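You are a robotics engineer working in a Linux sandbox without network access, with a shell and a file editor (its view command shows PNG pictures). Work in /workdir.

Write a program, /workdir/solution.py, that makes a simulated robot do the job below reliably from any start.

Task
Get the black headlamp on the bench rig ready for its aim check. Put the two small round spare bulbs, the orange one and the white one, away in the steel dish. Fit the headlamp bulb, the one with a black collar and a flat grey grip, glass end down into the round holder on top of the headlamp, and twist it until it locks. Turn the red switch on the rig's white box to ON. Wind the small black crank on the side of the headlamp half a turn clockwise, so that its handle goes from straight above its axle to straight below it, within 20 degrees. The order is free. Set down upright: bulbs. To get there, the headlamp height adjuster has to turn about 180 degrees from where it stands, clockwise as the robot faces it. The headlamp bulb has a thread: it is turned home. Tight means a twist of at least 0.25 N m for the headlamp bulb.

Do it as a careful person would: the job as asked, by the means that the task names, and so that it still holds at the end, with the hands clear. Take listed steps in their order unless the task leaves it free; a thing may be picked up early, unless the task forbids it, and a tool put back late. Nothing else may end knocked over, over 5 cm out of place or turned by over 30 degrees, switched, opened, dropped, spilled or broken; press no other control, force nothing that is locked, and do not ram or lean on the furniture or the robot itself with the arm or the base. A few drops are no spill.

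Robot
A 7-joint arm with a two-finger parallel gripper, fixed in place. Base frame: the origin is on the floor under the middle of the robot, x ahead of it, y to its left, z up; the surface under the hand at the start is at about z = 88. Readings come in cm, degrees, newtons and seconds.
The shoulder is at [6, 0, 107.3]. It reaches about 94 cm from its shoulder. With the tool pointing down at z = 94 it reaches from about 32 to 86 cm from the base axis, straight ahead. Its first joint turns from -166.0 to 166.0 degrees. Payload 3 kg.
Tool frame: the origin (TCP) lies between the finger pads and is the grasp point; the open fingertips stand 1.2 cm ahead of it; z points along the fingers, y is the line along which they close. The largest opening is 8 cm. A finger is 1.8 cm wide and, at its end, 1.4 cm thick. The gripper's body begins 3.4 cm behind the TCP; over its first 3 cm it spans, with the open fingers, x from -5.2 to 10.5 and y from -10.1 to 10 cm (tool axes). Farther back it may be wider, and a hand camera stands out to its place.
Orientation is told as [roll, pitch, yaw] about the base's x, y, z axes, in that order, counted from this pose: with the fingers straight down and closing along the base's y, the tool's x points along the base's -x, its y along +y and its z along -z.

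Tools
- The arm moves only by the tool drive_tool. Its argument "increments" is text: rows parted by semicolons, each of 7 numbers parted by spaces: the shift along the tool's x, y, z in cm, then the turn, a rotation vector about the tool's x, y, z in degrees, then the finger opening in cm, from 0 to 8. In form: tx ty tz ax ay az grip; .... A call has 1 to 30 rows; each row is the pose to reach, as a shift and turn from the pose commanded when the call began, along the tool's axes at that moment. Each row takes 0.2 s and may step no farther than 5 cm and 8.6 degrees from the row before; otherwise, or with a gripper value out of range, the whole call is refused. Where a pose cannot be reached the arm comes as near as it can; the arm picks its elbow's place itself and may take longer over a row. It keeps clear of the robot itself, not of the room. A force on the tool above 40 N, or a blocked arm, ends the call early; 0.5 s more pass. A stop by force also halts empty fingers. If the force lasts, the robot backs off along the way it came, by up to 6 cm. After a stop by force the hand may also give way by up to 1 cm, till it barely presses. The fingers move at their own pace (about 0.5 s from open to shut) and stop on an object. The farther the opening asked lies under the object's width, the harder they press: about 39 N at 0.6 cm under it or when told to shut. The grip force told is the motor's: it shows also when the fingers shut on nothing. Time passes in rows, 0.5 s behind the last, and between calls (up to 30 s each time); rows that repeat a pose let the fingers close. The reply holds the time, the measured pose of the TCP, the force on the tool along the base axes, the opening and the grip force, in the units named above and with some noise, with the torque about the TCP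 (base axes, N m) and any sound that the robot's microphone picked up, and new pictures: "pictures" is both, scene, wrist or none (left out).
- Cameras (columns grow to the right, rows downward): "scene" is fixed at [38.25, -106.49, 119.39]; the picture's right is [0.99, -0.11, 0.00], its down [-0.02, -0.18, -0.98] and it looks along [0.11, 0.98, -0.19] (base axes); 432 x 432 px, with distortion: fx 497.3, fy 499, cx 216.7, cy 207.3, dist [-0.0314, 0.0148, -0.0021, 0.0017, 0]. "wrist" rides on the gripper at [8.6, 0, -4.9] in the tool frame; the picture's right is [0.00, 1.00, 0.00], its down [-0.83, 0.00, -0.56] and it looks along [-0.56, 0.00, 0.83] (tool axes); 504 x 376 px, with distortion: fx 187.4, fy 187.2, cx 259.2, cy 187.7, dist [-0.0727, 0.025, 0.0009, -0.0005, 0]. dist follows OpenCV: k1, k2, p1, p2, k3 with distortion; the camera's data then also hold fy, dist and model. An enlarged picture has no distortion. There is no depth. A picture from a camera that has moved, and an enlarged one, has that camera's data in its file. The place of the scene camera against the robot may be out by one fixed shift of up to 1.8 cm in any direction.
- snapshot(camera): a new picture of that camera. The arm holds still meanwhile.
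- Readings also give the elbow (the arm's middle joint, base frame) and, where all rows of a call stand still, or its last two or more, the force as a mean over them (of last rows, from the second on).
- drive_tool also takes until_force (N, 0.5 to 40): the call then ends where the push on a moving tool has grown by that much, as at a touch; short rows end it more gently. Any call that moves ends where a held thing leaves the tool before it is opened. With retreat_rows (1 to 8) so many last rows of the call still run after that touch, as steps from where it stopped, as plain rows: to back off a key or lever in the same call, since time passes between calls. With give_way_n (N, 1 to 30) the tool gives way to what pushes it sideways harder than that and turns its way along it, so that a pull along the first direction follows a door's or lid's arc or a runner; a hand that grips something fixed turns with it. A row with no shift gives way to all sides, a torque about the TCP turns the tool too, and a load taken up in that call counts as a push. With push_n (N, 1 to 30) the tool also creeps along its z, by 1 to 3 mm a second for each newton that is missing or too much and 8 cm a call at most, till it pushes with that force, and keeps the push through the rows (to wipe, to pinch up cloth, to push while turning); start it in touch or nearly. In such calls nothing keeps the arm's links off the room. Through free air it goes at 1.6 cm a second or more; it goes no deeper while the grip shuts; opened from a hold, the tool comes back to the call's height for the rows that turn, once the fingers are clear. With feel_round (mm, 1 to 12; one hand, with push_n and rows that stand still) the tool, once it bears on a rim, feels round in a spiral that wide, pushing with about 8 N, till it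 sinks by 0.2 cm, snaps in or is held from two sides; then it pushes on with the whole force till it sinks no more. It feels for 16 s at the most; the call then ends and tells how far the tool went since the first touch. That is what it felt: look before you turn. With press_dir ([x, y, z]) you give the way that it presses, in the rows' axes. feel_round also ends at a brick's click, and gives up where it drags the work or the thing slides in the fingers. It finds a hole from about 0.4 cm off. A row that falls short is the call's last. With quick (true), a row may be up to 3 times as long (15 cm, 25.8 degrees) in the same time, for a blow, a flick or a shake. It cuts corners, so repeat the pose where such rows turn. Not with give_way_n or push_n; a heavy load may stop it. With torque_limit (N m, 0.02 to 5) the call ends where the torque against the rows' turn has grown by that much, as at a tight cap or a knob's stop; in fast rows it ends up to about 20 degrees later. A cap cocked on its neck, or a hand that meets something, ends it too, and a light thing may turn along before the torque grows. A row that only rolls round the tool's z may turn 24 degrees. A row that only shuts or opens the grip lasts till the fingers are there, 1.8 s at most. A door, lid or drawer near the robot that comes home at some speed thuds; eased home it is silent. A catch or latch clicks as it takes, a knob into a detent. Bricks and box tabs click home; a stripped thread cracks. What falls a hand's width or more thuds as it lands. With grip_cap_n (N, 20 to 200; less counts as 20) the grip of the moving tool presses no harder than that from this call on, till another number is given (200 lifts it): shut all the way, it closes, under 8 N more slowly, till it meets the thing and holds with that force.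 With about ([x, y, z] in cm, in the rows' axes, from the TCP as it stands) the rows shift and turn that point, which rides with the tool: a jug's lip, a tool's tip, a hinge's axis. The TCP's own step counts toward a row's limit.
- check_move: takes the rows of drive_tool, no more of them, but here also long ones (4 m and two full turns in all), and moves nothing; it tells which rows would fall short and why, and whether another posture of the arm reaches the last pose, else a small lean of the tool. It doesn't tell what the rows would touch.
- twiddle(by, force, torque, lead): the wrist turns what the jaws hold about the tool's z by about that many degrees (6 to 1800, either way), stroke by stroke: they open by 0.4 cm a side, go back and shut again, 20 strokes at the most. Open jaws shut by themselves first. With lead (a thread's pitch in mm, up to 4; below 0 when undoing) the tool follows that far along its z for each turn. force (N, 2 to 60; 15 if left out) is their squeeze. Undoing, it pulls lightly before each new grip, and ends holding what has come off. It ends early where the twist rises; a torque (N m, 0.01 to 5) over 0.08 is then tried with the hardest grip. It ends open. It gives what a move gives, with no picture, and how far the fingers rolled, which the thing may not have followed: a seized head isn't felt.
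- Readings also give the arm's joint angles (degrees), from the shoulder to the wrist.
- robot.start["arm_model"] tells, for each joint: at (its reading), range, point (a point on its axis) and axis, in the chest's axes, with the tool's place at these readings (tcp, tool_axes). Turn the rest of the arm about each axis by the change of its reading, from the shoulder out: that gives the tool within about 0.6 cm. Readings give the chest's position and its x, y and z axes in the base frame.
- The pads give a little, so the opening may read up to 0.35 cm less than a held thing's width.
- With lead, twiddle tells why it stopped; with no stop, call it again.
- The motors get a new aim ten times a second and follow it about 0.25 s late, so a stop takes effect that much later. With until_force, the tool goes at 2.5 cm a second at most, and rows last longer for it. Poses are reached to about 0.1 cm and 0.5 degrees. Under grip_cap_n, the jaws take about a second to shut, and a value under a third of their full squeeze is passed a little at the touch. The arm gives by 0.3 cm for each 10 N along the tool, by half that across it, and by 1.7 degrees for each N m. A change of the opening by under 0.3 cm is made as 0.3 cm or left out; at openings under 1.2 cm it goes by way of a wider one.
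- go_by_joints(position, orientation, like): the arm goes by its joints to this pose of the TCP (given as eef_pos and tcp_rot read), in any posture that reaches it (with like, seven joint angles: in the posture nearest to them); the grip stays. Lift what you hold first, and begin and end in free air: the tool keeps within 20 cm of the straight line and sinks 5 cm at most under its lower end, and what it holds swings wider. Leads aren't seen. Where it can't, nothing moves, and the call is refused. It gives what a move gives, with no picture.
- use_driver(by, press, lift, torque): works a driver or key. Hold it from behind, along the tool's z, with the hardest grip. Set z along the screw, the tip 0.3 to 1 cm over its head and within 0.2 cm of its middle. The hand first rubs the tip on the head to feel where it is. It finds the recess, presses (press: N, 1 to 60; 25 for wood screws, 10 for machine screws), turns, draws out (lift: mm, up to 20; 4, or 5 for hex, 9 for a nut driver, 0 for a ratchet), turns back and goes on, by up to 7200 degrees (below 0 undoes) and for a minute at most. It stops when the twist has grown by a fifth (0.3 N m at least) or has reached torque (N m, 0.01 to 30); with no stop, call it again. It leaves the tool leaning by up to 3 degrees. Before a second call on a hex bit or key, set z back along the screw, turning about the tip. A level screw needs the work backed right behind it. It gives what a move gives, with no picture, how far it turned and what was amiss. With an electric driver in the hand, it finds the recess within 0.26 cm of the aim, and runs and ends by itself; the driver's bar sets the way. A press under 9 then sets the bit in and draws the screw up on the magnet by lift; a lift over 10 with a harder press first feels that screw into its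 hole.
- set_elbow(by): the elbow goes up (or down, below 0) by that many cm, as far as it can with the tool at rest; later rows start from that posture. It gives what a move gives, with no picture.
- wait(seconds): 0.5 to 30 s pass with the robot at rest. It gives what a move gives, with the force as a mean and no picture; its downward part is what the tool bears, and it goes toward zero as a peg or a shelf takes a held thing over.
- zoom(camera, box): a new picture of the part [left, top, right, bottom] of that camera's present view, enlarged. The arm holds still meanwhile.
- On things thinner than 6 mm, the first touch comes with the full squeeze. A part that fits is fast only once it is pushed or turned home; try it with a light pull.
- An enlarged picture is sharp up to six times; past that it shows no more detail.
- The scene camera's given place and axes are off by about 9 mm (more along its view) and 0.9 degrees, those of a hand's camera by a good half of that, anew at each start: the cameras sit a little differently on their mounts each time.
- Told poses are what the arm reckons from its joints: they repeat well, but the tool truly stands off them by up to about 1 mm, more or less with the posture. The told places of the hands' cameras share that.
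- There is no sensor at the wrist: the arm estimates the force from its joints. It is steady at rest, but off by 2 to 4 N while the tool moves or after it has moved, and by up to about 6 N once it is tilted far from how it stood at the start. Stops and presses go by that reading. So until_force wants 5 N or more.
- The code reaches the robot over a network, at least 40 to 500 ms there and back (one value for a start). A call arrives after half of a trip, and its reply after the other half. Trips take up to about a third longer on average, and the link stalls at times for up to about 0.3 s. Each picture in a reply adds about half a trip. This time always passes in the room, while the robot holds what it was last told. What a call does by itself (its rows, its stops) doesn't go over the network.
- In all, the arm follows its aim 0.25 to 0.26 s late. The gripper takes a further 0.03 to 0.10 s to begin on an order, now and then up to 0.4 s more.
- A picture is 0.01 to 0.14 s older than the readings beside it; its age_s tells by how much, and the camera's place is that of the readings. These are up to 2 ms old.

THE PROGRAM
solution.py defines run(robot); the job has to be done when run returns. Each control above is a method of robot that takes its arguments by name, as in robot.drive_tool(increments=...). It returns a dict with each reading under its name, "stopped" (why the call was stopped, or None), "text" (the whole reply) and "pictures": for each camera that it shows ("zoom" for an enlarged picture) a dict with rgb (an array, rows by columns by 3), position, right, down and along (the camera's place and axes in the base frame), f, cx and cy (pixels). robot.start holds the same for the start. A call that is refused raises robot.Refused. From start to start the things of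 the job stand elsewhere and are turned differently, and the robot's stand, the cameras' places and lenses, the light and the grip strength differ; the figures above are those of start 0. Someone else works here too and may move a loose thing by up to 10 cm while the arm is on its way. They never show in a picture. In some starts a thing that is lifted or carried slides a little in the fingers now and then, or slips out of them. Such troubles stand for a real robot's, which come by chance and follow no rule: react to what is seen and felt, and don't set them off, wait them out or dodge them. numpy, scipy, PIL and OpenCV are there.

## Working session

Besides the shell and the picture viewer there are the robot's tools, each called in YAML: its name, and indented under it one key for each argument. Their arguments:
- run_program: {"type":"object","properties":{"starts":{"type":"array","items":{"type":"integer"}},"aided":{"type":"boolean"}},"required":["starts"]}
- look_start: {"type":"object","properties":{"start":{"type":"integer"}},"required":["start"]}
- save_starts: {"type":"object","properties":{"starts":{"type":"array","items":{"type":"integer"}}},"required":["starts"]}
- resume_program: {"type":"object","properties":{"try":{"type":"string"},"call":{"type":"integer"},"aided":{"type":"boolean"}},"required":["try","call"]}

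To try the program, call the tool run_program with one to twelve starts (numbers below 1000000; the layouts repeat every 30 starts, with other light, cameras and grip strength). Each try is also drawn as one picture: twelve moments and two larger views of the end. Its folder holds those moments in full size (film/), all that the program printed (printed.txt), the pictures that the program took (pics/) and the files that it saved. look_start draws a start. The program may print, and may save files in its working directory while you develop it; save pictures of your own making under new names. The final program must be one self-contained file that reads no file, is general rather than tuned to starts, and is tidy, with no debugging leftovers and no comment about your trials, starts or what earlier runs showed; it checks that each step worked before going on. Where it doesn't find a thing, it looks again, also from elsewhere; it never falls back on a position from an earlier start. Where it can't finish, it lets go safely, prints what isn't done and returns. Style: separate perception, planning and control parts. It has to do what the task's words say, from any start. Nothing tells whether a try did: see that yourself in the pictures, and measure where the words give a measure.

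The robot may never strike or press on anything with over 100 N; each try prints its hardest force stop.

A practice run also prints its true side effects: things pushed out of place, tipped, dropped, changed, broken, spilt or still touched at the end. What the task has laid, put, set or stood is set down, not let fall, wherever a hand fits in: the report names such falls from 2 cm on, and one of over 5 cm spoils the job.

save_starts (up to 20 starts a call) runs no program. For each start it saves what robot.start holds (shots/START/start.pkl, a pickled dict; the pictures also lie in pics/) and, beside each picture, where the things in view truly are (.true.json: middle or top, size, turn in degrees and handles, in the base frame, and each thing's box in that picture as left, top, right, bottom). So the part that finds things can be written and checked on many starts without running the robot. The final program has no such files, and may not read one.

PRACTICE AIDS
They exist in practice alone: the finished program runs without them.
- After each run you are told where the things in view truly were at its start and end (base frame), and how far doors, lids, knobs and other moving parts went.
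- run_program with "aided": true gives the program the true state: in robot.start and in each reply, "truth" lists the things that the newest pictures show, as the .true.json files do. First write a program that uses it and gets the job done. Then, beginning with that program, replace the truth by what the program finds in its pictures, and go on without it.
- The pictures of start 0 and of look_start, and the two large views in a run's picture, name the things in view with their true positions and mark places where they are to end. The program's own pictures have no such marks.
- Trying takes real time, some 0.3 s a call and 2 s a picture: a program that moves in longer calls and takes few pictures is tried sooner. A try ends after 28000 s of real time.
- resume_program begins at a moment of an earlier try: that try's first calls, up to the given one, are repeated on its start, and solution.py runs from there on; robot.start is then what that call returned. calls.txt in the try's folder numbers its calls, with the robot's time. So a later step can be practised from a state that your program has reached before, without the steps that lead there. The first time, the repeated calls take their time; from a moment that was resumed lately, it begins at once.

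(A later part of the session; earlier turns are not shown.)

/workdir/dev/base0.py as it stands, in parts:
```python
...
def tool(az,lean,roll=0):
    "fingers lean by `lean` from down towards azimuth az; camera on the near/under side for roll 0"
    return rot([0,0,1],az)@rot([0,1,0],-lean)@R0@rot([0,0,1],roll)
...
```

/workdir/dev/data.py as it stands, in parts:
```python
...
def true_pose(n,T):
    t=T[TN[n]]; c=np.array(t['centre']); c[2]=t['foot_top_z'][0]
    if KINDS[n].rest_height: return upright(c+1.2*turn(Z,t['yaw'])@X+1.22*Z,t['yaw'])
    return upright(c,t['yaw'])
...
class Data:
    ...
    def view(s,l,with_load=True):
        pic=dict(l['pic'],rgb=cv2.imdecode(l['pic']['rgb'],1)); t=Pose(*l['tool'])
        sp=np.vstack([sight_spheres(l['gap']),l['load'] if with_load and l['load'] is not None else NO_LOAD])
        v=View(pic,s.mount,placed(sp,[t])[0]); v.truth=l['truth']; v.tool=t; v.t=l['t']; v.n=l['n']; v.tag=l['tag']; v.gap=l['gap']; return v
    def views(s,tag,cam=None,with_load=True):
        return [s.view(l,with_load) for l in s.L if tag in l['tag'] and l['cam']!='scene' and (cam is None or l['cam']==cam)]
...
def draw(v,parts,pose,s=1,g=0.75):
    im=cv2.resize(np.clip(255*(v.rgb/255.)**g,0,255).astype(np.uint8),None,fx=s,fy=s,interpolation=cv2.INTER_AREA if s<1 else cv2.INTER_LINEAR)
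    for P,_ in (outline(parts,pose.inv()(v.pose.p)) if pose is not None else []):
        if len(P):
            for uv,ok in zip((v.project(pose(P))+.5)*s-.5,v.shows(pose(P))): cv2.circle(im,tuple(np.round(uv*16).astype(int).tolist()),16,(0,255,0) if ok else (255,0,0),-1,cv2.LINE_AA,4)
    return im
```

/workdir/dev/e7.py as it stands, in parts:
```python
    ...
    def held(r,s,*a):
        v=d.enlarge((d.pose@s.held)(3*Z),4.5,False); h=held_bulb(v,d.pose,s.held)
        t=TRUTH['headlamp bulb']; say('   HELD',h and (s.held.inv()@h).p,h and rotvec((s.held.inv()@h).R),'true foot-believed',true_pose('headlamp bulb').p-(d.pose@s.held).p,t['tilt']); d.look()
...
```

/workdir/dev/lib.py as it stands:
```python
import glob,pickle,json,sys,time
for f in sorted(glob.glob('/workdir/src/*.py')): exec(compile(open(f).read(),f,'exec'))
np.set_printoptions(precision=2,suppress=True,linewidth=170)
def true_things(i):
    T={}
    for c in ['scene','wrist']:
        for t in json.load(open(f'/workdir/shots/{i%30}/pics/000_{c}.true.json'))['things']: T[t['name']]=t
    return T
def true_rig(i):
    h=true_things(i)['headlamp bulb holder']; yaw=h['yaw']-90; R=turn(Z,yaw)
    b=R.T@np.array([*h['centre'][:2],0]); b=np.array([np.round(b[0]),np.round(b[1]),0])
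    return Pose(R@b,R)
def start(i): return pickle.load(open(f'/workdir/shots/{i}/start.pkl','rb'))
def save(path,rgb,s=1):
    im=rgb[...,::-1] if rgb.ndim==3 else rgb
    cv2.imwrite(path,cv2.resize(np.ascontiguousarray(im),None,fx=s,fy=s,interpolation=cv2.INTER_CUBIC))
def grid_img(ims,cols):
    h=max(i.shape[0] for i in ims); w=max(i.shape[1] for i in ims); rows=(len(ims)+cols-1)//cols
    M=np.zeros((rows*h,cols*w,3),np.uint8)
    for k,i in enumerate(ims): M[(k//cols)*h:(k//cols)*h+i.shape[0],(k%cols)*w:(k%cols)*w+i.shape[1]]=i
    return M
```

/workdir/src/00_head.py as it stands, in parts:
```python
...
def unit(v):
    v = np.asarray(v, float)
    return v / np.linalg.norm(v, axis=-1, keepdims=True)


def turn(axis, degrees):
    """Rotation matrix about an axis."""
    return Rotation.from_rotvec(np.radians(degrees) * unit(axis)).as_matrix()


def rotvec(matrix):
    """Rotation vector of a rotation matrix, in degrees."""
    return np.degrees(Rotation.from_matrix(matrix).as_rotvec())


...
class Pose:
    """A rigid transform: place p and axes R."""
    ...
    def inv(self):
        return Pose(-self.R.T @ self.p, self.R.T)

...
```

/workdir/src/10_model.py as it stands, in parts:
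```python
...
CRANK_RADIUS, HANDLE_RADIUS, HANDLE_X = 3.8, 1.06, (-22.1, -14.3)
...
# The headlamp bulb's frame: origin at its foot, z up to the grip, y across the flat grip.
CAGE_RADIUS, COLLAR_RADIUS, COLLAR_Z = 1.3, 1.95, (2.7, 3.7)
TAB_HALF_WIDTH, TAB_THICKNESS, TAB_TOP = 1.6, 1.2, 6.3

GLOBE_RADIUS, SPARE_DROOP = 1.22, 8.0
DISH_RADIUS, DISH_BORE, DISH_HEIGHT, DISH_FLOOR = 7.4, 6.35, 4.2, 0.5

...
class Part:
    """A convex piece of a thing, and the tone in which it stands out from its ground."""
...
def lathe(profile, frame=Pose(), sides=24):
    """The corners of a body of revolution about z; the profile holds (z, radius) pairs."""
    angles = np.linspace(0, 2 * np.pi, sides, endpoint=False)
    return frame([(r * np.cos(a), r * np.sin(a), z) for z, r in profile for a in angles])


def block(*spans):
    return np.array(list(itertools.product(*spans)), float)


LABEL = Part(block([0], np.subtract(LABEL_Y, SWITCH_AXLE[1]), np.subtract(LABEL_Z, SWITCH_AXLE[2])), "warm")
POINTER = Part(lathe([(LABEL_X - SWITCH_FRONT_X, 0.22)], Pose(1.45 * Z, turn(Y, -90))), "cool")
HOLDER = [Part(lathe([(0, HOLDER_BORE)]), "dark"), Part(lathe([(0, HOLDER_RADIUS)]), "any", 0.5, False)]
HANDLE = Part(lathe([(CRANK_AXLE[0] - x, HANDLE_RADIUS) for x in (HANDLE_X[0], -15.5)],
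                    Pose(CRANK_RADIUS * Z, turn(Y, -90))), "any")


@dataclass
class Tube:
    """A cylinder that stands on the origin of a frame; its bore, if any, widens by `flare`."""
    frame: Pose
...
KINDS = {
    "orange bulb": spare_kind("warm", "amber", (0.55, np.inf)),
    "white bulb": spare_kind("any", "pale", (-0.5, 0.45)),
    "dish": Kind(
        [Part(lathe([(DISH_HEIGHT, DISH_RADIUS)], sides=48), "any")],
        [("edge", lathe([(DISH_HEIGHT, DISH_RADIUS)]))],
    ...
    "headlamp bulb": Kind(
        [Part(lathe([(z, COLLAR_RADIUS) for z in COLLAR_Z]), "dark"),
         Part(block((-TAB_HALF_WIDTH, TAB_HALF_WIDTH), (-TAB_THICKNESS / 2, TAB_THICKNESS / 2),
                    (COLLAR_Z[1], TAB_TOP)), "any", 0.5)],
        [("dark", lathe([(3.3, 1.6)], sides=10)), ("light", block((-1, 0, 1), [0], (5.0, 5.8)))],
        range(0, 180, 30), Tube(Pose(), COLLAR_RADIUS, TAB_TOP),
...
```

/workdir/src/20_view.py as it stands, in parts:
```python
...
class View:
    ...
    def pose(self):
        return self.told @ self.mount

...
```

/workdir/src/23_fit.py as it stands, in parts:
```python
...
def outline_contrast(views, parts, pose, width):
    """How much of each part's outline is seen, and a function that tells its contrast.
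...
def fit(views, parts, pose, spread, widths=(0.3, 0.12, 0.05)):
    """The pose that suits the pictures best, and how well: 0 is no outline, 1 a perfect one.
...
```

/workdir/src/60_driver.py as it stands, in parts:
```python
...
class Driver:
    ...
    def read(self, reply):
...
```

```bash
cd /workdir && cut -c1-200 runs/011_start0/out.txt | sed 's/  */ /g'
```

```text
0 81s __init__ st [ 81.98 -14.98 113.61] az50 l20 F [ 1. 1. -0.] T [-0.16 0.05 -0.08] g 1.19 38.7
1 82s mini dr [ 81.98 -14.98 113.62] az50 l20 F [ 1. 1. -0.] T [-0.18 0.06 -0.08] g 1.19 39.5
 BULB [ 0.1 0.2 111.3] [108.1, 114.4] yaw -130.0 tilt 0 {}
=== off 0 h 0.1
3 84s dr [ -0.05 -0.2 113.6 ] az50 l20 F [1. 3. 1.] T [-0.41 0.02 -0.16] g 1.19 38.8
4 84s settle dr [ -0.14 -0.19 113.69] az50 l20 F [1. 2. 0.] T [-0.26 0.08 -0.14] g 1.19 38.4
5 86s settle dr [ -0.13 -0.19 113.6 ] az50 l20 F [1. 1. 1.] T [-0.24 0.1 -0.09] g 1.19 39.1
 BULB [ 0. 0. 111.2] [108.1, 114.4] yaw -130.0 tilt 0 {}
7 89s dr [ -0.13 -0.15 110.87] az50 l20 F [-2. 4. -1.] T [-0.48 0. -0.19] g 1.19 39.4
 BULB [ 0. 0. 108.5] [105.3, 111.7] yaw -130.0 tilt 0 {}
pull
9 91s dr [ -0.1 -0.17 111.22] az50 l20 F [1. 3. 1.] T [-0.44 0.31 -0.22] g 1.19 38.8
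10 92s dr [ -0.1 -0.19 110.94] az50 l20 F [1. 2. 1.] T [-0.37 0.26 -0.22] g 1.19 39.5
11 94s dr [ -0.15 -0.13 110.9 ] az30 l20 F [1. 4. 1.] T [-0.4 0.01 -0.21] g 1.19 39.2
 BULB [ 0. 0. 108.5] [105.3, 111.6] yaw -150.0 tilt 0 {}
pull
13 96s dr [ -0.15 -0.13 110.9 ] az30 l20 F [ 0. 5. -3.] T [-0.39 -0.03 -0.2 ] g 1.19 39.2
14 97s dr [ -0.15 -0.13 110.9 ] az30 l20 F [0. 6. 0.] T [-0.38 0.05 -0.2 ] g 1.19 38.4
back
15 100s dr [ -0.08 -0.15 110.91] az55 l20 F [-4. 6. -1.] T [-0.71 -0.38 -1.7 ] g 1.7 39.5
16 102s dr [ -0.13 -0.22 113.6 ] az58 l20 F [ 1. 2. -1.] T [-0.41 -0.05 -0.39] g 1.19 38.5
 BULB [ 0. 0. 111.2] [108.0, 114.4] yaw -122.0 tilt 1 {}
=== off 0.2 h 0.1
18 104s dr [ 0.01 -0.16 113.6 ] az50 l20 F [1. 2. 1.] T [-0.27 0.11 -0.4 ] g 1.19 39.2
19 105s settle dr [ 0.12 -0.18 113.59] az50 l20 F [1. 1. 0.] T [-0.16 0.15 -0.34] g 1.19 39.3
 BULB [ 0.2 0. 111.2] [108.0, 114.4] yaw -130.0 tilt 2 {}
21 108s dr [ -0.05 -0.08 110.88] az50 l20 F [-8. 4. 1.] T [-0.55 -0.28 -0.16] g 1.19 39.3
 BULB [ 0. 0. 108.5] [105.4, 111.7] yaw -130.0 tilt 0 {}
pull
23 110s dr [ 0.11 -0.24 111.21] az50 l20 F [-1. 2. 0.] T [-0.25 -0.16 -0.31] g 1.19 39.3
24 111s dr [ 0.13 -0.24 110.95] az50 l20 F [2. 2. 1.] T [-0.27 -0.06 -0.21] g 1.19 39.3
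25 113s dr [ 0.05 -0.08 110.89] az30 l20 F [-1. 4. -0.] T [-0.28 0.06 -0.41] g 1.19 38.7
 BULB [ 0. 0. 108.7] [105.4, 111.9] yaw -150.0 tilt 3 {}
pull
27 115s dr [ 0.13 -0.19 111.24] az30 l20 F [ 0. 1. -0.] T [-0.25 0.12 -0.43] g 1.19 39.6
28 116s dr [ 0.14 -0.21 110.96] az30 l20 F [1. 2. 1.] T [-0.36 0.26 -0.33] g 1.19 39.5
back
29 119s dr [ 0.14 0.03 110.93] az56 l20 F [-7. 8. -2.] T [-0.29 -0.01 -0.26] g 1.19 38.9
30 121s dr [ 0.09 -0.23 113.7 ] az57 l20 F [-0. 2. -1.] T [-0.63 -0.1 -0.35] g 1.19 39.3
 BULB [ 0. -0.3 111.4] [108.2, 114.6] yaw -122.0 tilt 2 {}
=== off 0.3 h 0.1
32 123s dr [ 0.25 -0.23 113.67] az50 l20 F [ 1. 2. -1.] T [-0.44 0.07 -0.08] g 1.19 38.6
33 124s settle dr [ 0.15 -0.11 113.57] az50 l20 F [1. 2. 0.] T [-0.5 0.17 -0.12] g 1.19 38.5
34 125s settle dr [ 0.13 -0.26 113.63] az50 l20 F [-0. 1. -0.] T [-0.39 0.03 -0.11] g 1.19 38.8
35 126s settle dr [ 0.26 -0.14 113.62] az50 l20 F [1. 0. 1.] T [-0.41 0.08 -0.1 ] g 1.19 38.5
 BULB [ 0.2 -0.2 111.4] [108.2, 114.6] yaw -130.0 tilt 1 {}
37 129s dr [ 0.21 -0.1 110.94] az50 l20 F [1. 2. 1.] T [-0.36 0.19 -0.3 ] g 1.19 39.0
 BULB [ 0.1 -0.1 108.7] [105.5, 111.9] yaw -130.0 tilt 1 {}
pull
39 131s dr [ 0.21 -0.11 111.23] az50 l20 F [-0. 2. 0.] T [-0.28 0.02 -0.29] g 1.19 39.3
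40 132s dr [ 0.22 -0.18 110.95] az50 l20 F [0. 2. 2.] T [-0.42 0.17 -0.22] g 1.19 38.8
41 134s dr [ 0.14 -0.04 110.89] az30 l20 F [-2. 6. 2.] T [-0.36 0.1 -0.29] g 1.19 38.9
 BULB [ 0. 0. 108.6] [105.4, 111.8] yaw -150.0 tilt 2 {}
pull
43 136s dr [ 0.21 -0.13 111.2 ] az30 l20 F [1. 3. 0.] T [-0.39 0.01 -0.25] g 1.19 38.8
44 138s dr [ 0.18 0. 110.95] az30 l20 F [-3. 4. -0.] T [-0.32 0.05 -0.27] g 1.19 39.2
back
45 140s dr [ 0.15 0.05 110.97] az58 l20 F [-4. 4. -0.] T [-0.22 0. -0.17] g 1.19 39.9
46 142s dr [ 0.25 -0.16 113.66] az58 l20 F [ 1. 1. -2.] T [-0.34 -0.05 -0.2 ] g 1.19 39.4
 BULB [ 0.2 -0.2 111.3] [108.1, 114.6] yaw -122.0 tilt 2 {}
=== off 0 h 0.5
48 144s dr [ 0. -0.15 113.6 ] az50 l20 F [0. 2. 0.] T [-0.42 -0.03 -0.22] g 1.19 39.3
49 145s settle dr [ -0.15 -0.22 113.59] az49 l20 F [-1. 1. 1.] T [-0.54 -0.04 -0.21] g 1.19 39.4
50 146s settle dr [ -0.13 -0.16 113.69] az50 l20 F [ 1. 1. -0.] T [-0.48 0.05 -0.13] g 1.19 38.9
51 147s settle dr [ -0.11 -0.13 113.58] az50 l20 F [1. 2. 0.] T [-0.49 0.02 -0.19] g 1.19 38.6
 BULB [ -0.2 -0.2 111.2] [108.0, 114.5] yaw -130.0 tilt 3 {}
53 150s dr [ -0.2 -0.13 113.15] az50 l20 F [ 3. 2. 27.] T [-0.45 0.27 -0.14] g 1.19 38.4
 BULB [ -0.3 -0.2 110.8] [107.6, 114.0] yaw -130.0 tilt 2 {}
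pull
55 153s dr [ -0.04 -0.14 113.08] az50 l20 F [1. 2. 3.] T [-0.35 0.27 -0.18] g 1.19 38.9 stops so far: 1, the hardest at 40 N stopped in row 12: the force on the tool passed its limit at 40 N (the r
56 157s dr [ -0.16 -0.07 113.08] az50 l21 F [ 6. 4. 28.] T [-0.46 0.4 -0.22] g 1.19 38.9 stops so far: 1, the hardest at 40 N
57 159s dr [ -0.03 -0.29 113.09] az40 l21 F [1. 2. 4.] T [-0.61 0.05 -0.18] g 1.19 39.1 stops so far: 2, the hardest at 44 N stopped in row 4: the force on the tool passed its limit at 44 N (the re
 BULB [ -0.1 -0.4 110.8] [107.5, 114.1] yaw -140.0 tilt 4 {}
pull
59 163s dr [ -0.04 -0.18 113.03] az30 l21 F [ 3. 1. 22.] T [-0.55 -0.23 -0.14] g 1.19 38.9 stops so far: 2, the hardest at 44 N
60 164s dr [ -0.08 -0.18 113.03] az30 l21 F [ 4. 1. 27.] T [-0.44 -0.02 -0.16] g 1.19 38.8 stops so far: 2, the hardest at 44 N
back
61 166s dr [ -0.08 0.09 112.99] az44 l21 F [2. 2. 5.] T [-0.38 0.19 0.05] g 1.19 38.8 stops so far: 3, the hardest at 44 N stopped in row 5: the force on the tool passed its limit at 44 N (the re
62 167s dr [ -0.12 -0.26 113.56] az58 l20 F [1. 2. 3.] T [-0.4 0.19 -0.17] g 1.19 38.9 stops so far: 3, the hardest at 44 N
 BULB [ -0.2 -0.4 111.3] [108.0, 114.6] yaw -122.0 tilt 5 {}
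```

```bash
cd /workdir && for s in 0 2 5 11; do for r in 009 010; do [ -f runs/${r}_start$s/out.txt ] && (echo $r $s; grep -h 'NOTE headlamp' runs/${r}_start$s/out.txt); done; done; cat > dev/v6.py <<'EOF'
exec(open('/workdir/dev/data.py').read())
ims=[]
for r in ['010_start0','010_start11','010_start5']:
    D=Data(r)
    v=D.views('fit_bulb/close_in/glance','zoom')[0]
    ims.append(draw(v,KINDS['headlamp bulb'].parts,true_pose('headlamp bulb',v.truth),1))
    v=D.views('seat','zoom',False)[0]
    ims.append(draw(v,KINDS['headlamp bulb'].parts,true_pose('headlamp bulb',v.truth),1,0.6))
print([i.shape for i in ims])
save('/workdir/tmp_a.png',grid_img(ims,2))
EOF
python3 dev/v6.py
```

```text
009 0
   NOTE headlamp bulb [-32.02  -5.16  88.  ] 90 err [0.02 0.   0.  ] 0 tilt 0
   NOTE headlamp bulb None None 
   NOTE headlamp bulb None None 
   NOTE headlamp bulb [-32.    -5.12  88.  ] 92 err [-0.02  0.03  0.  ] 2 tilt 0
   NOTE headlamp bulb None None 
   NOTE headlamp bulb None None 
   NOTE headlamp bulb [-32.04  -5.17  88.  ] 89 err [ 0.03 -0.01  0.  ] -1 tilt 0
   NOTE headlamp bulb None None 
   NOTE headlamp bulb None None 
   NOTE headlamp bulb [-32.03  -5.18  88.  ] 91 err [ 0.04 -0.    0.  ] 0 tilt 0
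   NOTE headlamp bulb None None 
   NOTE headlamp bulb None None 
   NOTE headlamp bulb [-32.    -5.11  88.  ] 92 err [-0.03  0.03  0.  ] 2 tilt 0
   NOTE headlamp bulb None None 
010 0
   NOTE headlamp bulb [-31.99  -5.13  88.  ] 90 err [0.04 0.02 0.  ] -0 tilt 0
   NOTE headlamp bulb [-31.98  -5.15  88.  ] 91 err [0.06 0.04 0.  ] 1 tilt 0
009 2
   NOTE headlamp bulb [-31.98  -5.15  88.  ] 92 err [-0.01 -0.11  0.  ] 2 tilt 0
   NOTE headlamp bulb None None 
   NOTE headlamp bulb None None 
   NOTE headlamp bulb [-31.99  -5.13  88.  ] 92 err [-0.02 -0.13  0.  ] 2 tilt 0
   NOTE headlamp bulb None None 
   NOTE headlamp bulb None None 
   NOTE headlamp bulb [-31.96  -5.18  88.  ] 91 err [ 0.03 -0.09  0.  ] 1 tilt 0
   NOTE headlamp bulb None None 
   NOTE headlamp bulb None None 
   NOTE headlamp bulb [-31.96  -5.13  88.  ] 92 err [-0.02 -0.1   0.  ] 1 tilt 0
   NOTE headlamp bulb None None 
   NOTE headlamp bulb None None 
   NOTE headlamp bulb [-31.98  -5.14  88.  ] 92 err [-0.01 -0.12  0.  ] 1 tilt 0
   NOTE headlamp bulb None None 
009 5
   NOTE headlamp bulb [-32.    -5.18  88.  ] 92 err [-0.03  0.06  0.  ] 2 tilt 0
   NOTE headlamp bulb None None 
   NOTE headlamp bulb None None 
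   NOTE headlamp bulb [-32.   -5.2  88. ] 92 err [-0.01  0.06  0.  ] 1 tilt 0
   NOTE headlamp bulb None None 
   NOTE headlamp bulb None None 
   NOTE headlamp bulb [-31.98  -5.24  88.  ] 91 err [0.03 0.08 0.  ] 0 tilt 0
   NOTE headlamp bulb None None 
   NOTE headlamp bulb None None 
   NOTE headlamp bulb [-32.01  -5.22  88.  ] 92 err [0.01 0.05 0.  ] 2 tilt 0
   NOTE headlamp bulb None None 
   NOTE headlamp bulb None None 
   NOTE headlamp bulb [-32.    -5.21  88.  ] 92 err [0.   0.05 0.  ] 1 tilt 0
   NOTE headlamp bulb None None 
010 5
   NOTE headlamp bulb [-31.96  -5.22  88.  ] 91 err [0.02 0.09 0.  ] 1 tilt 0
   NOTE headlamp bulb [-31.97  -5.27  88.  ] 90 err [0.07 0.08 0.  ] -0 tilt 0
009 11
   NOTE headlamp bulb [-31.98  -5.16  88.  ] 91 err [0.04 0.05 0.  ] 0 tilt 0
   NOTE headlamp bulb None None 
   NOTE headlamp bulb None None 
   NOTE headlamp bulb [-32.    -5.15  88.  ] 92 err [0.03 0.03 0.  ] 1 tilt 0
   NOTE headlamp bulb None None 
   NOTE headlamp bulb None None 
   NOTE headlamp bulb [-31.99  -5.19  88.  ] 90 err [0.08 0.04 0.  ] -0 tilt 0
   NOTE headlamp bulb None None 
   NOTE headlamp bulb None None 
   NOTE headlamp bulb [-31.99  -5.17  88.  ] 91 err [0.06 0.04 0.  ] 1 tilt 0
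   NOTE headlamp bulb None None 
   NOTE headlamp bulb None None 
   NOTE headlamp bulb [-31.98  -5.14  88.  ] 91 err [0.03 0.05 0.  ] 1 tilt 0
   NOTE headlamp bulb None None 
010 11
   NOTE headlamp bulb [-31.99  -5.19  88.  ] 89 err [0.05 0.06 0.  ] -1 tilt 0
   NOTE headlamp bulb [-32.02  -5.29  88.  ] 90 err [0.15 0.02 0.  ] -1 tilt 0
[(376, 504, 3), (376, 504, 3), (376, 504, 3), (376, 504, 3), (376, 504, 3), (376, 504, 3)]
```

View /workdir/tmp_a.png

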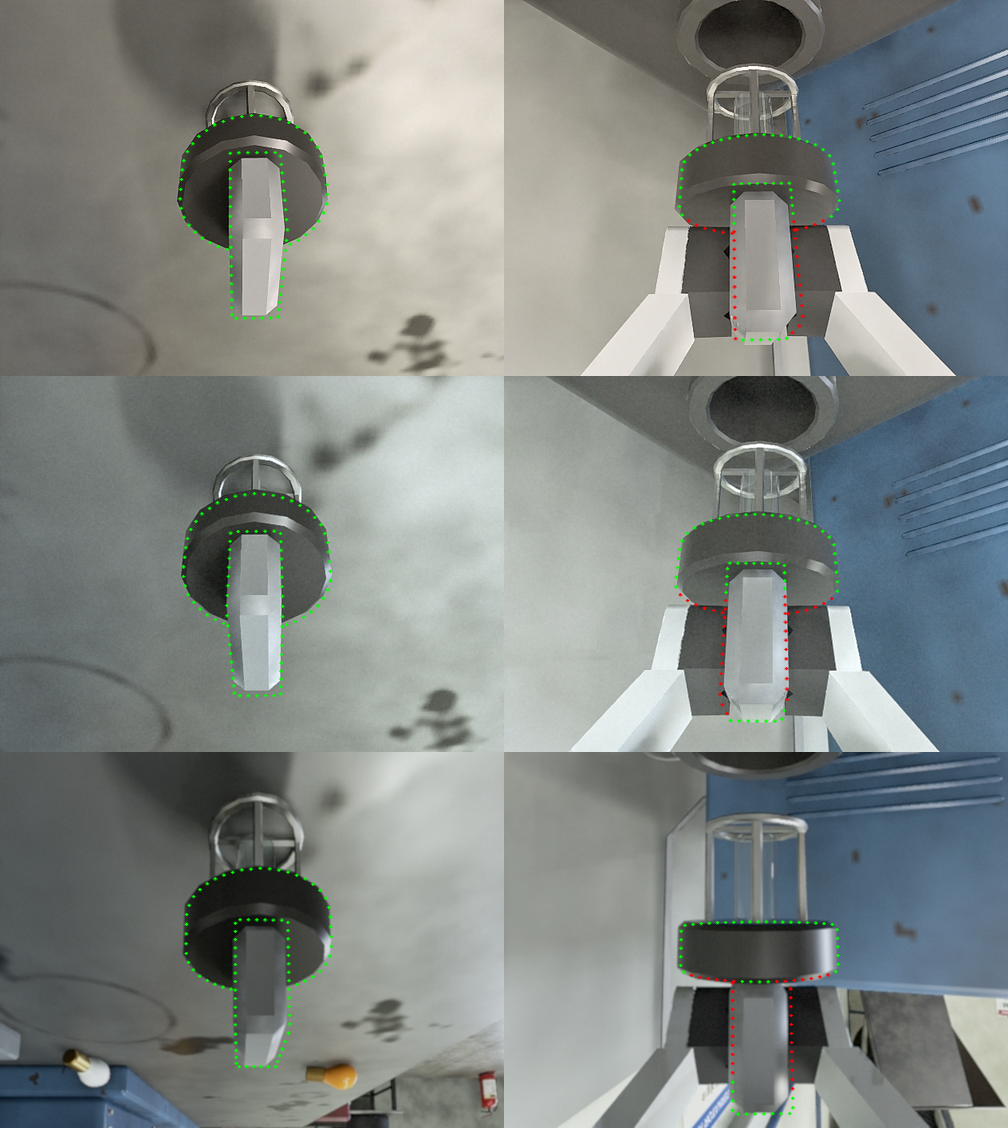

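```bash
cd /workdir && cat > dev/v6.py <<'EOF'
exec(open('/workdir/dev/data.py').read())
ims=[]
for r in ['010_start11','010_start5']:
    D=Data(r)
    v=D.views('seat','zoom',False)[0]
    ims.append(draw(v,[],None,3,0.6)[100:,450:1100]); print(v.focal,v.centre,v.pose.inv()(v.tool.p), (v.tool.inv()@v.pose).p)
save('/workdir/tmp_a.png',grid_img(ims,2))
EOF
python3 dev/v6.py
```

```text
[435.9 435.9] [259.6  97.1] [-0.14  4.21  9.4 ] [ 8.78  0.14 -5.38]
[356.8 356.8] [243.8 106.8] [0.25 4.45 8.73] [ 8.62 -0.31 -4.67]
```

View /workdir/tmp_a.png

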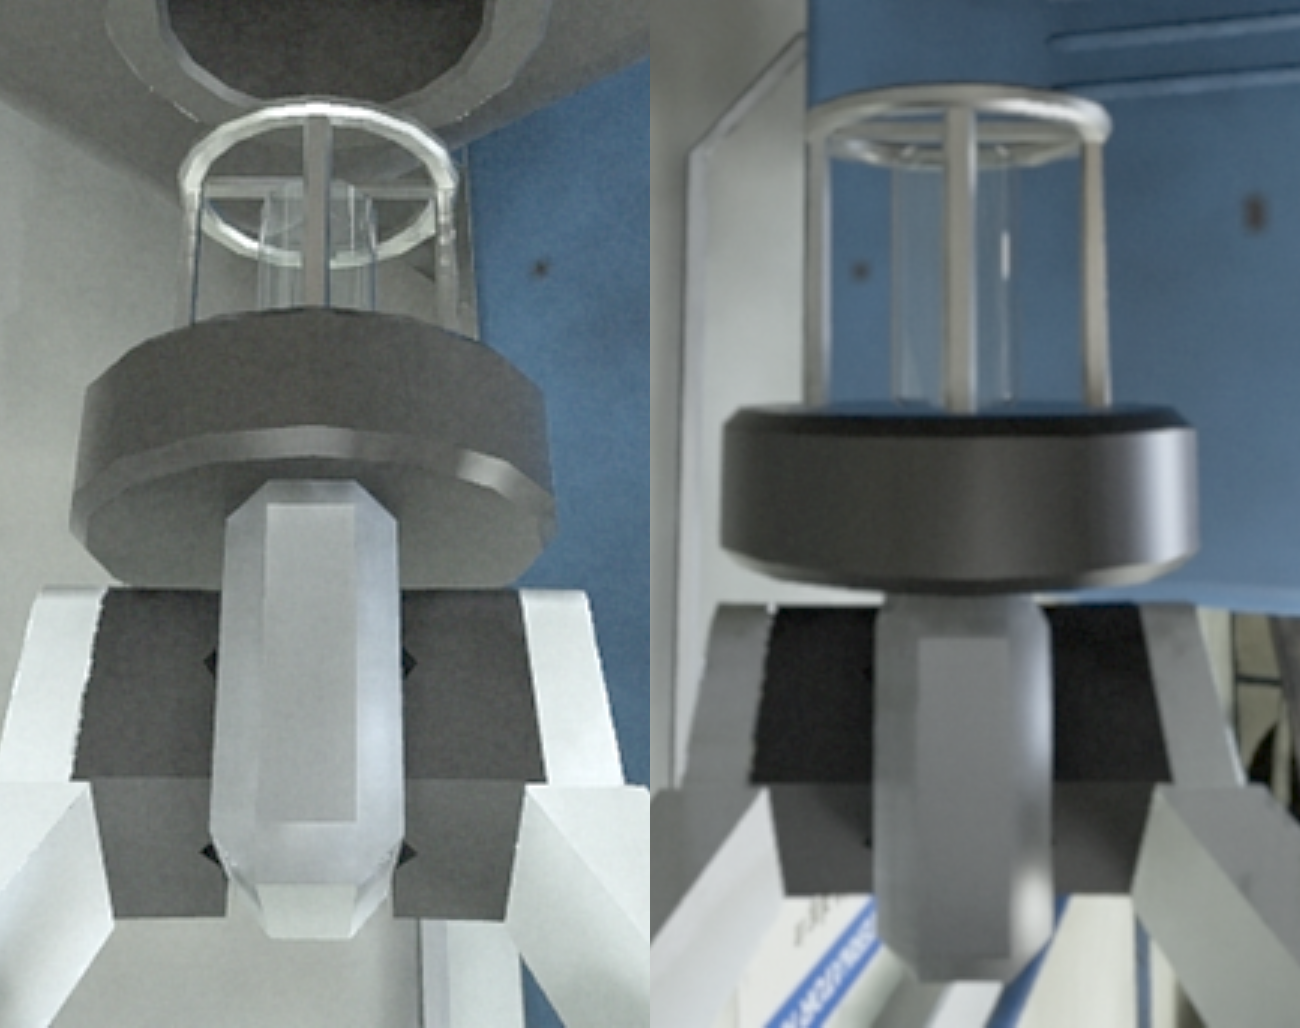

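```bash
cd /workdir && cat > dev/b1.py <<'EOF'
exec(open('/workdir/dev/data.py').read())
def parts_of(d):
    R,z0,z1,c,w,t,zb,zt,k,rr,rz=d
    tab=np.vstack([block((-w+k*(i!=0),w-k*(i!=0)),(-t+k*(i!=1),t-k*(i!=1)),(zb+k*(i!=2),zt-k*(i!=2))) for i in range(3)])
    return [Part(lathe([(z0,R-c),(z0+c,R),(z1-c,R),(z1,R-c)],sides=32),'any'),Part(tab,'any'),Part(lathe([(0,rr-rz*.6),(rz*.6,rr),(rz*1.4,rr),(2*rz,rr-rz*.6)],sides=32),'any',solid=False)]
d=np.array([1.95,2.65,3.75,0.15,1.6,0.6,3.6,6.3,0.3,1.33,0.1])
V=[]
for r in ['010_start0','010_start11','010_start5']:
    D=Data(r)
    for v in D.views('fit_bulb/close_in/glance','zoom')+D.views('seat','zoom',False)[:1]:
        v.open_sight[:]=v.open_sight if 0 else True
        V.append([v,true_pose('headlamp bulb',v.truth)])
def score(d):
    P=parts_of(d); s=0
    for v,p in V:
        n,c=outline_contrast([v],P,p,0.04); s+=c(np.zeros((1,6)))[0]@n
    return s
for it in range(4):
    for e in V: e[1],q=fit([e[0]],parts_of(d),e[1],(0.15,0.15,0.1,1,1,2),(0.12,0.06,0.04,0.03))
    for j in range(1,len(d)):
        if j==5: continue
        c=[d+np.eye(len(d))[j]*s for s in (-.1,-.05,-.02,0,.02,.05,.1)]; c=[x for x in c if x.min()>0.02]; d=max(c,key=score)
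    print(d,score(d))
for v,p in V: E=true_pose('headlamp bulb',v.truth).inv()@p; print(E.p,rotvec(E.R))
save('/workdir/tmp_a.png',grid_img([draw(v,parts_of(d),p,1.5,0.6)[50:,200:560] for v,p in V[::2]+V[1::2]],3))
EOF
python3 dev/b1.py
```

```text
[1.95 2.63 3.73 0.15 1.5  0.6  3.7  6.35 0.3  1.31 0.1 ] 493.82557678222656
[1.95 2.61 3.73 0.17 1.48 0.6  3.7  6.35 0.3  1.31 0.1 ] 503.235652923584
[1.95 2.61 3.73 0.17 1.48 0.6  3.7  6.35 0.3  1.31 0.1 ] 504.4634590148926
[1.95 2.61 3.73 0.17 1.48 0.6  3.7  6.35 0.3  1.31 0.1 ] 504.11919593811035
[-0.13  0.01  0.09] [-0.16  4.27  0.57]
[-0.01  0.04  0.09] [-0.63  2.35 -0.75]
[-0.08  0.01  0.05] [-0.02  4.14  0.51]
[-0.1  -0.03  0.  ] [ 0.11  2.36 -0.2 ]
[-0.01  0.02  0.07] [-0.34  2.75  0.  ]
[-0.04  0.    0.09] [-1.36  1.69 -3.99]
```

View /workdir/tmp_a.png

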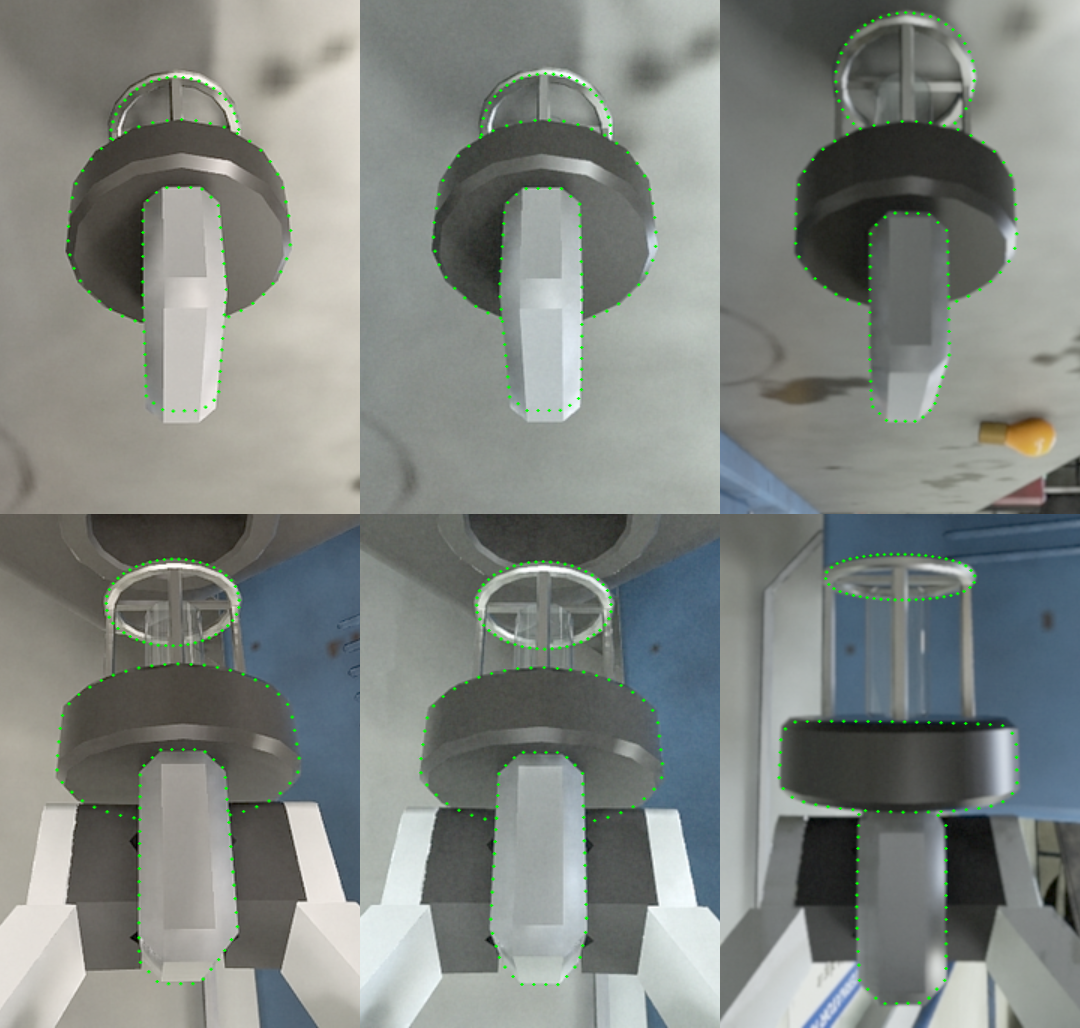

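```bash
cd /workdir && python3 - <<'EOF'
import re
s=open('dev/b1.py').read()
s=s.replace("(0.15,0.15,0.1,1,1,2)","(0.1,0.1,0.05,0,0,2)").replace("d=np.array([1.95,2.65,3.75,0.15,1.6,0.6,3.6,6.3,0.3,1.33,0.1])","d=np.array([1.95,2.5,3.7,0.15,1.6,0.6,3.6,6.3,0.3,1.31,0.1])").replace("range(4)","range(6)").replace("(-.1,-.05,-.02,0,.02,.05,.1)","(-.2,-.15,-.1,-.05,-.02,0,.02,.05,.1,.15,.2)").replace("range(1,len(d))","range(0,len(d))")
open('dev/b1.py','w').write(s)
EOF
python3 dev/b1.py
```

```text
[1.97 2.5  3.68 0.15 1.6  0.6  3.62 6.3  0.3  1.31 0.12] 505.8979072570801
[1.97 2.5  3.66 0.15 1.62 0.6  3.64 6.3  0.3  1.31 0.12] 510.29609394073486
[1.97 2.5  3.66 0.15 1.64 0.6  3.66 6.3  0.3  1.31 0.12] 511.82490158081055
[1.97 2.5  3.66 0.15 1.66 0.6  3.66 6.28 0.3  1.31 0.12] 512.3889465332031
[1.97 2.5  3.66 0.15 1.68 0.6  3.68 6.28 0.3  1.31 0.12] 514.119439125061
[1.97 2.5  3.66 0.15 1.68 0.6  3.68 6.28 0.3  1.31 0.12] 514.1945295333862
[0.04 0.03 0.11] [0.   0.   0.45]
[0.08 0.07 0.15] [0.   0.   0.69]
[0.08 0.01 0.06] [0.  0.  0.1]
[-0.03 -0.06  0.05] [0.   0.   0.74]
[0.04 0.03 0.08] [0.   0.   0.85]
[0.05 0.04 0.1 ] [0.  0.  1.6]
```

View /workdir/tmp_a.png

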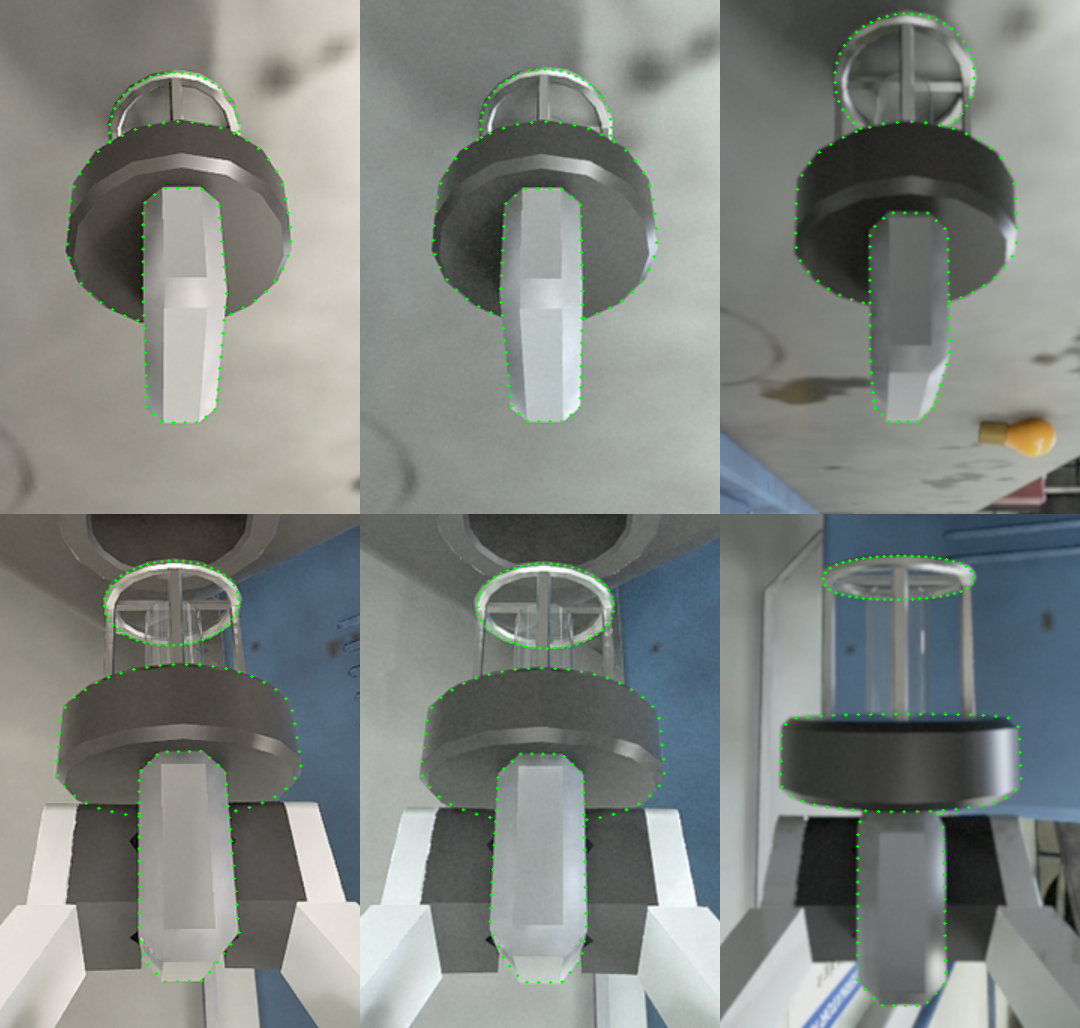

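```bash
cd /workdir && python3 - <<'EOF'
s=open('src/10_model.py').read()
s=s.replace("""CAGE_RADIUS, COLLAR_RADIUS, COLLAR_Z = 1.3, 1.95, (2.7, 3.7)
TAB_HALF_WIDTH, TAB_THICKNESS, TAB_TOP = 1.6, 1.2, 6.3""","""CAGE_RADIUS, COLLAR_RADIUS, COLLAR_Z = 1.31, 1.96, (2.56, 3.72)
TAB_HALF_WIDTH, TAB_THICKNESS, TAB_TOP = 1.68, 1.2, 6.33""")
s=s.replace("DISH_RADIUS, DISH_BORE, DISH_HEIGHT, DISH_FLOOR = 7.4, 6.35, 4.2, 0.5","DISH_RADIUS, DISH_BORE, DISH_HEIGHT, DISH_FLOOR = 7.4, 6.35, 4.2, 1.4")
s=s.replace("""def block(*spans):
    return np.array(list(itertools.product(*spans)), float)
""","""def block(*spans):
    return np.array(list(itertools.product(*spans)), float)


def disc(radius, low, high, chamfer):
    return lathe([(low, radius - chamfer), (low + chamfer, radius),
                  (high - chamfer, radius), (high, radius - chamfer)], sides=32)


def chamfered(corners, chamfer):
    inward = chamfer * np.sign(corners.mean(0) - corners)
    return np.vstack([corners + inward * (1 - axis) for axis in (X, Y, Z)])
""")
s=s.replace("""                    Pose(CRANK_RADIUS * Z, turn(Y, -90))), "any")
""","""                    Pose(CRANK_RADIUS * Z, turn(Y, -90))), "any")
CAGE_RING = Part(disc(CAGE_RADIUS, 0.05, 0.29, 0.07), "any", solid=False)
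COLLAR = Part(disc(COLLAR_RADIUS, *COLLAR_Z, 0.15), "dark")
TAB = Part(chamfered(block((-TAB_HALF_WIDTH, TAB_HALF_WIDTH), (-TAB_THICKNESS / 2, TAB_THICKNESS / 2),
                           (COLLAR_Z[1], TAB_TOP)), 0.3), "any", 0.5)
""")
s=s.replace("""        [Part(lathe([(z, COLLAR_RADIUS) for z in COLLAR_Z]), "dark"),
         Part(block((-TAB_HALF_WIDTH, TAB_HALF_WIDTH), (-TAB_THICKNESS / 2, TAB_THICKNESS / 2),
                    (COLLAR_Z[1], TAB_TOP)), "any", 0.5)],
""","""        [COLLAR, TAB],
""")
open('src/10_model.py','w').write(s)
EOF
cat > dev/b2.py <<'EOF'
exec(open('/workdir/dev/data.py').read())
def held_bulb(view, tool, held, ct='any', tw=1.0):
    middle = held(3 * Z)
    along = unit((middle - tool.inv()(view.pose.p)) * (X + Z))
    frame = Pose(middle, np.column_stack([np.cross(Y, along), Y, along]))
    inside = frame.inv() @ held
    parts = [Part(inside(part.corners), t, w, part.solid) for part,t,w in ((CAGE_RING,'any',1), (COLLAR,ct,1), (TAB,'any',tw))]
    pose = tool @ frame
    for spread,widths in [((0.4, 0.05, 0.3, 0, 3, 0),(0.3,0.15)),((0.06, 0.04, 0.3, 0, 2, 0),(0.1,0.06,0.04))]:
        pose, quality = fit([view], parts, pose, spread, widths)
    return tool.inv() @ pose @ inside, quality
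rng=np.random.default_rng(1)
for mask in (0,1):
  for ct in ('any','dark'):
    print('mask',mask,ct)
    for r in ['010_start0','010_start11','010_start5']:
        D=Data(r)
        for v in D.views('seat','zoom',False):
            if not mask: v.open_sight[:]=True
            T=true_pose('headlamp bulb',v.truth); E=[]
            for k in range(5):
                g=T@Pose(4.5*Z)@Pose((rng.normal()*.3,0,rng.normal()*.3),turn(Y,rng.normal()*3))@Pose(-4.5*Z)
                h,q=held_bulb(v,v.tool,v.tool.inv()@g,ct); e=T.inv()@v.tool@h; E.append([*e.p,rotvec(e.R)[1],q])
            print(r,np.median(E,0),np.abs(E-np.median(E,0)).max(0))
EOF
time python3 dev/b2.py
```

```text
mask 0 any
010_start0 [0.07 0.08 0.1  0.46 0.61] [0.   0.   0.   0.03 0.  ]
010_start0 [-0.68  0.02  0.2  10.02  0.36] [ 1.29  0.    0.32 15.86  0.06]
010_start11 [-0.01 -0.04  0.02  0.31  0.63] [0.01 0.   0.   0.08 0.  ]
010_start11 [ 0.23  0.02  0.12 -0.69  0.42] [ 2.11  0.01  0.56 29.57  0.  ]
010_start5 [ 0.06  0.07  0.04 -0.02  0.61] [0.01 0.   0.   0.06 0.  ]
010_start5 [-0.09  0.04  0.12  1.42  0.33] [0.01 0.01 0.   0.17 0.  ]
mask 0 dark
010_start0 [0.07 0.08 0.1  0.47 0.56] [0.05 0.02 0.09 1.53 0.06]
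010_start0 [-0.66  0.03 -0.04 11.9   0.28] [ 2.5   0.01  0.19 27.41  0.02]
010_start11 [-0.03 -0.04  0.01  0.31  0.57] [0.07 0.01 0.17 2.96 0.1 ]
010_start11 [ 0.06  0.01 -0.09  5.34  0.3 ] [0.01 0.   0.01 0.14 0.01]
010_start5 [0.04 0.07 0.04 0.2  0.53] [0.02 0.   0.01 0.11 0.  ]
010_start5 [-0.82  0.14  0.22 -1.02  0.25] [0.89 0.1  2.24 2.1  0.1 ]
mask 1 any
010_start0 [0.05 0.05 0.09 0.4  0.59] [0.   0.   0.   0.08 0.  ]
010_start0 [ -1.11  -0.06   0.46 -10.74   0.31] [ 2.16  0.05  1.9  37.32  0.07]
010_start11 [-0.02 -0.04  0.01  0.31  0.59] [0.   0.   0.   0.07 0.  ]
010_start11 [-0.3   0.02  1.55  5.45  0.3 ] [0.79 0.25 0.43 1.85 0.03]
010_start5 [ 0.05  0.02  0.04 -0.02  0.56] [0.02 0.01 0.01 0.16 0.  ]
010_start5 [ 1.23 -0.14 -0.06 -0.1   0.31] [1.33 0.19 0.19 1.31 0.07]
mask 1 dark
010_start0 [0.02 0.06 0.07 0.45 0.55] [0.01 0.   0.   0.05 0.  ]
010_start0 [-0.51  0.02 -0.04  9.14  0.24] [1.49 0.26 0.59 8.27 0.04]
010_start11 [-0.02 -0.04  0.01  0.3   0.57] [0.01 0.   0.   0.05 0.  ]
010_start11 [ 0.19 -0.    0.07  6.72  0.24] [0.28 0.06 0.28 2.37 0.01]
010_start5 [ 0.1  -0.01  0.05  0.18  0.49] [0.11 0.3  0.   0.41 0.07]
010_start5 [-0.7   0.2   0.21 -0.17  0.19] [2.18 0.48 0.3  4.81 0.11]
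real	0m18.888s
user	0m18.975s
sys	0m0.104s
```

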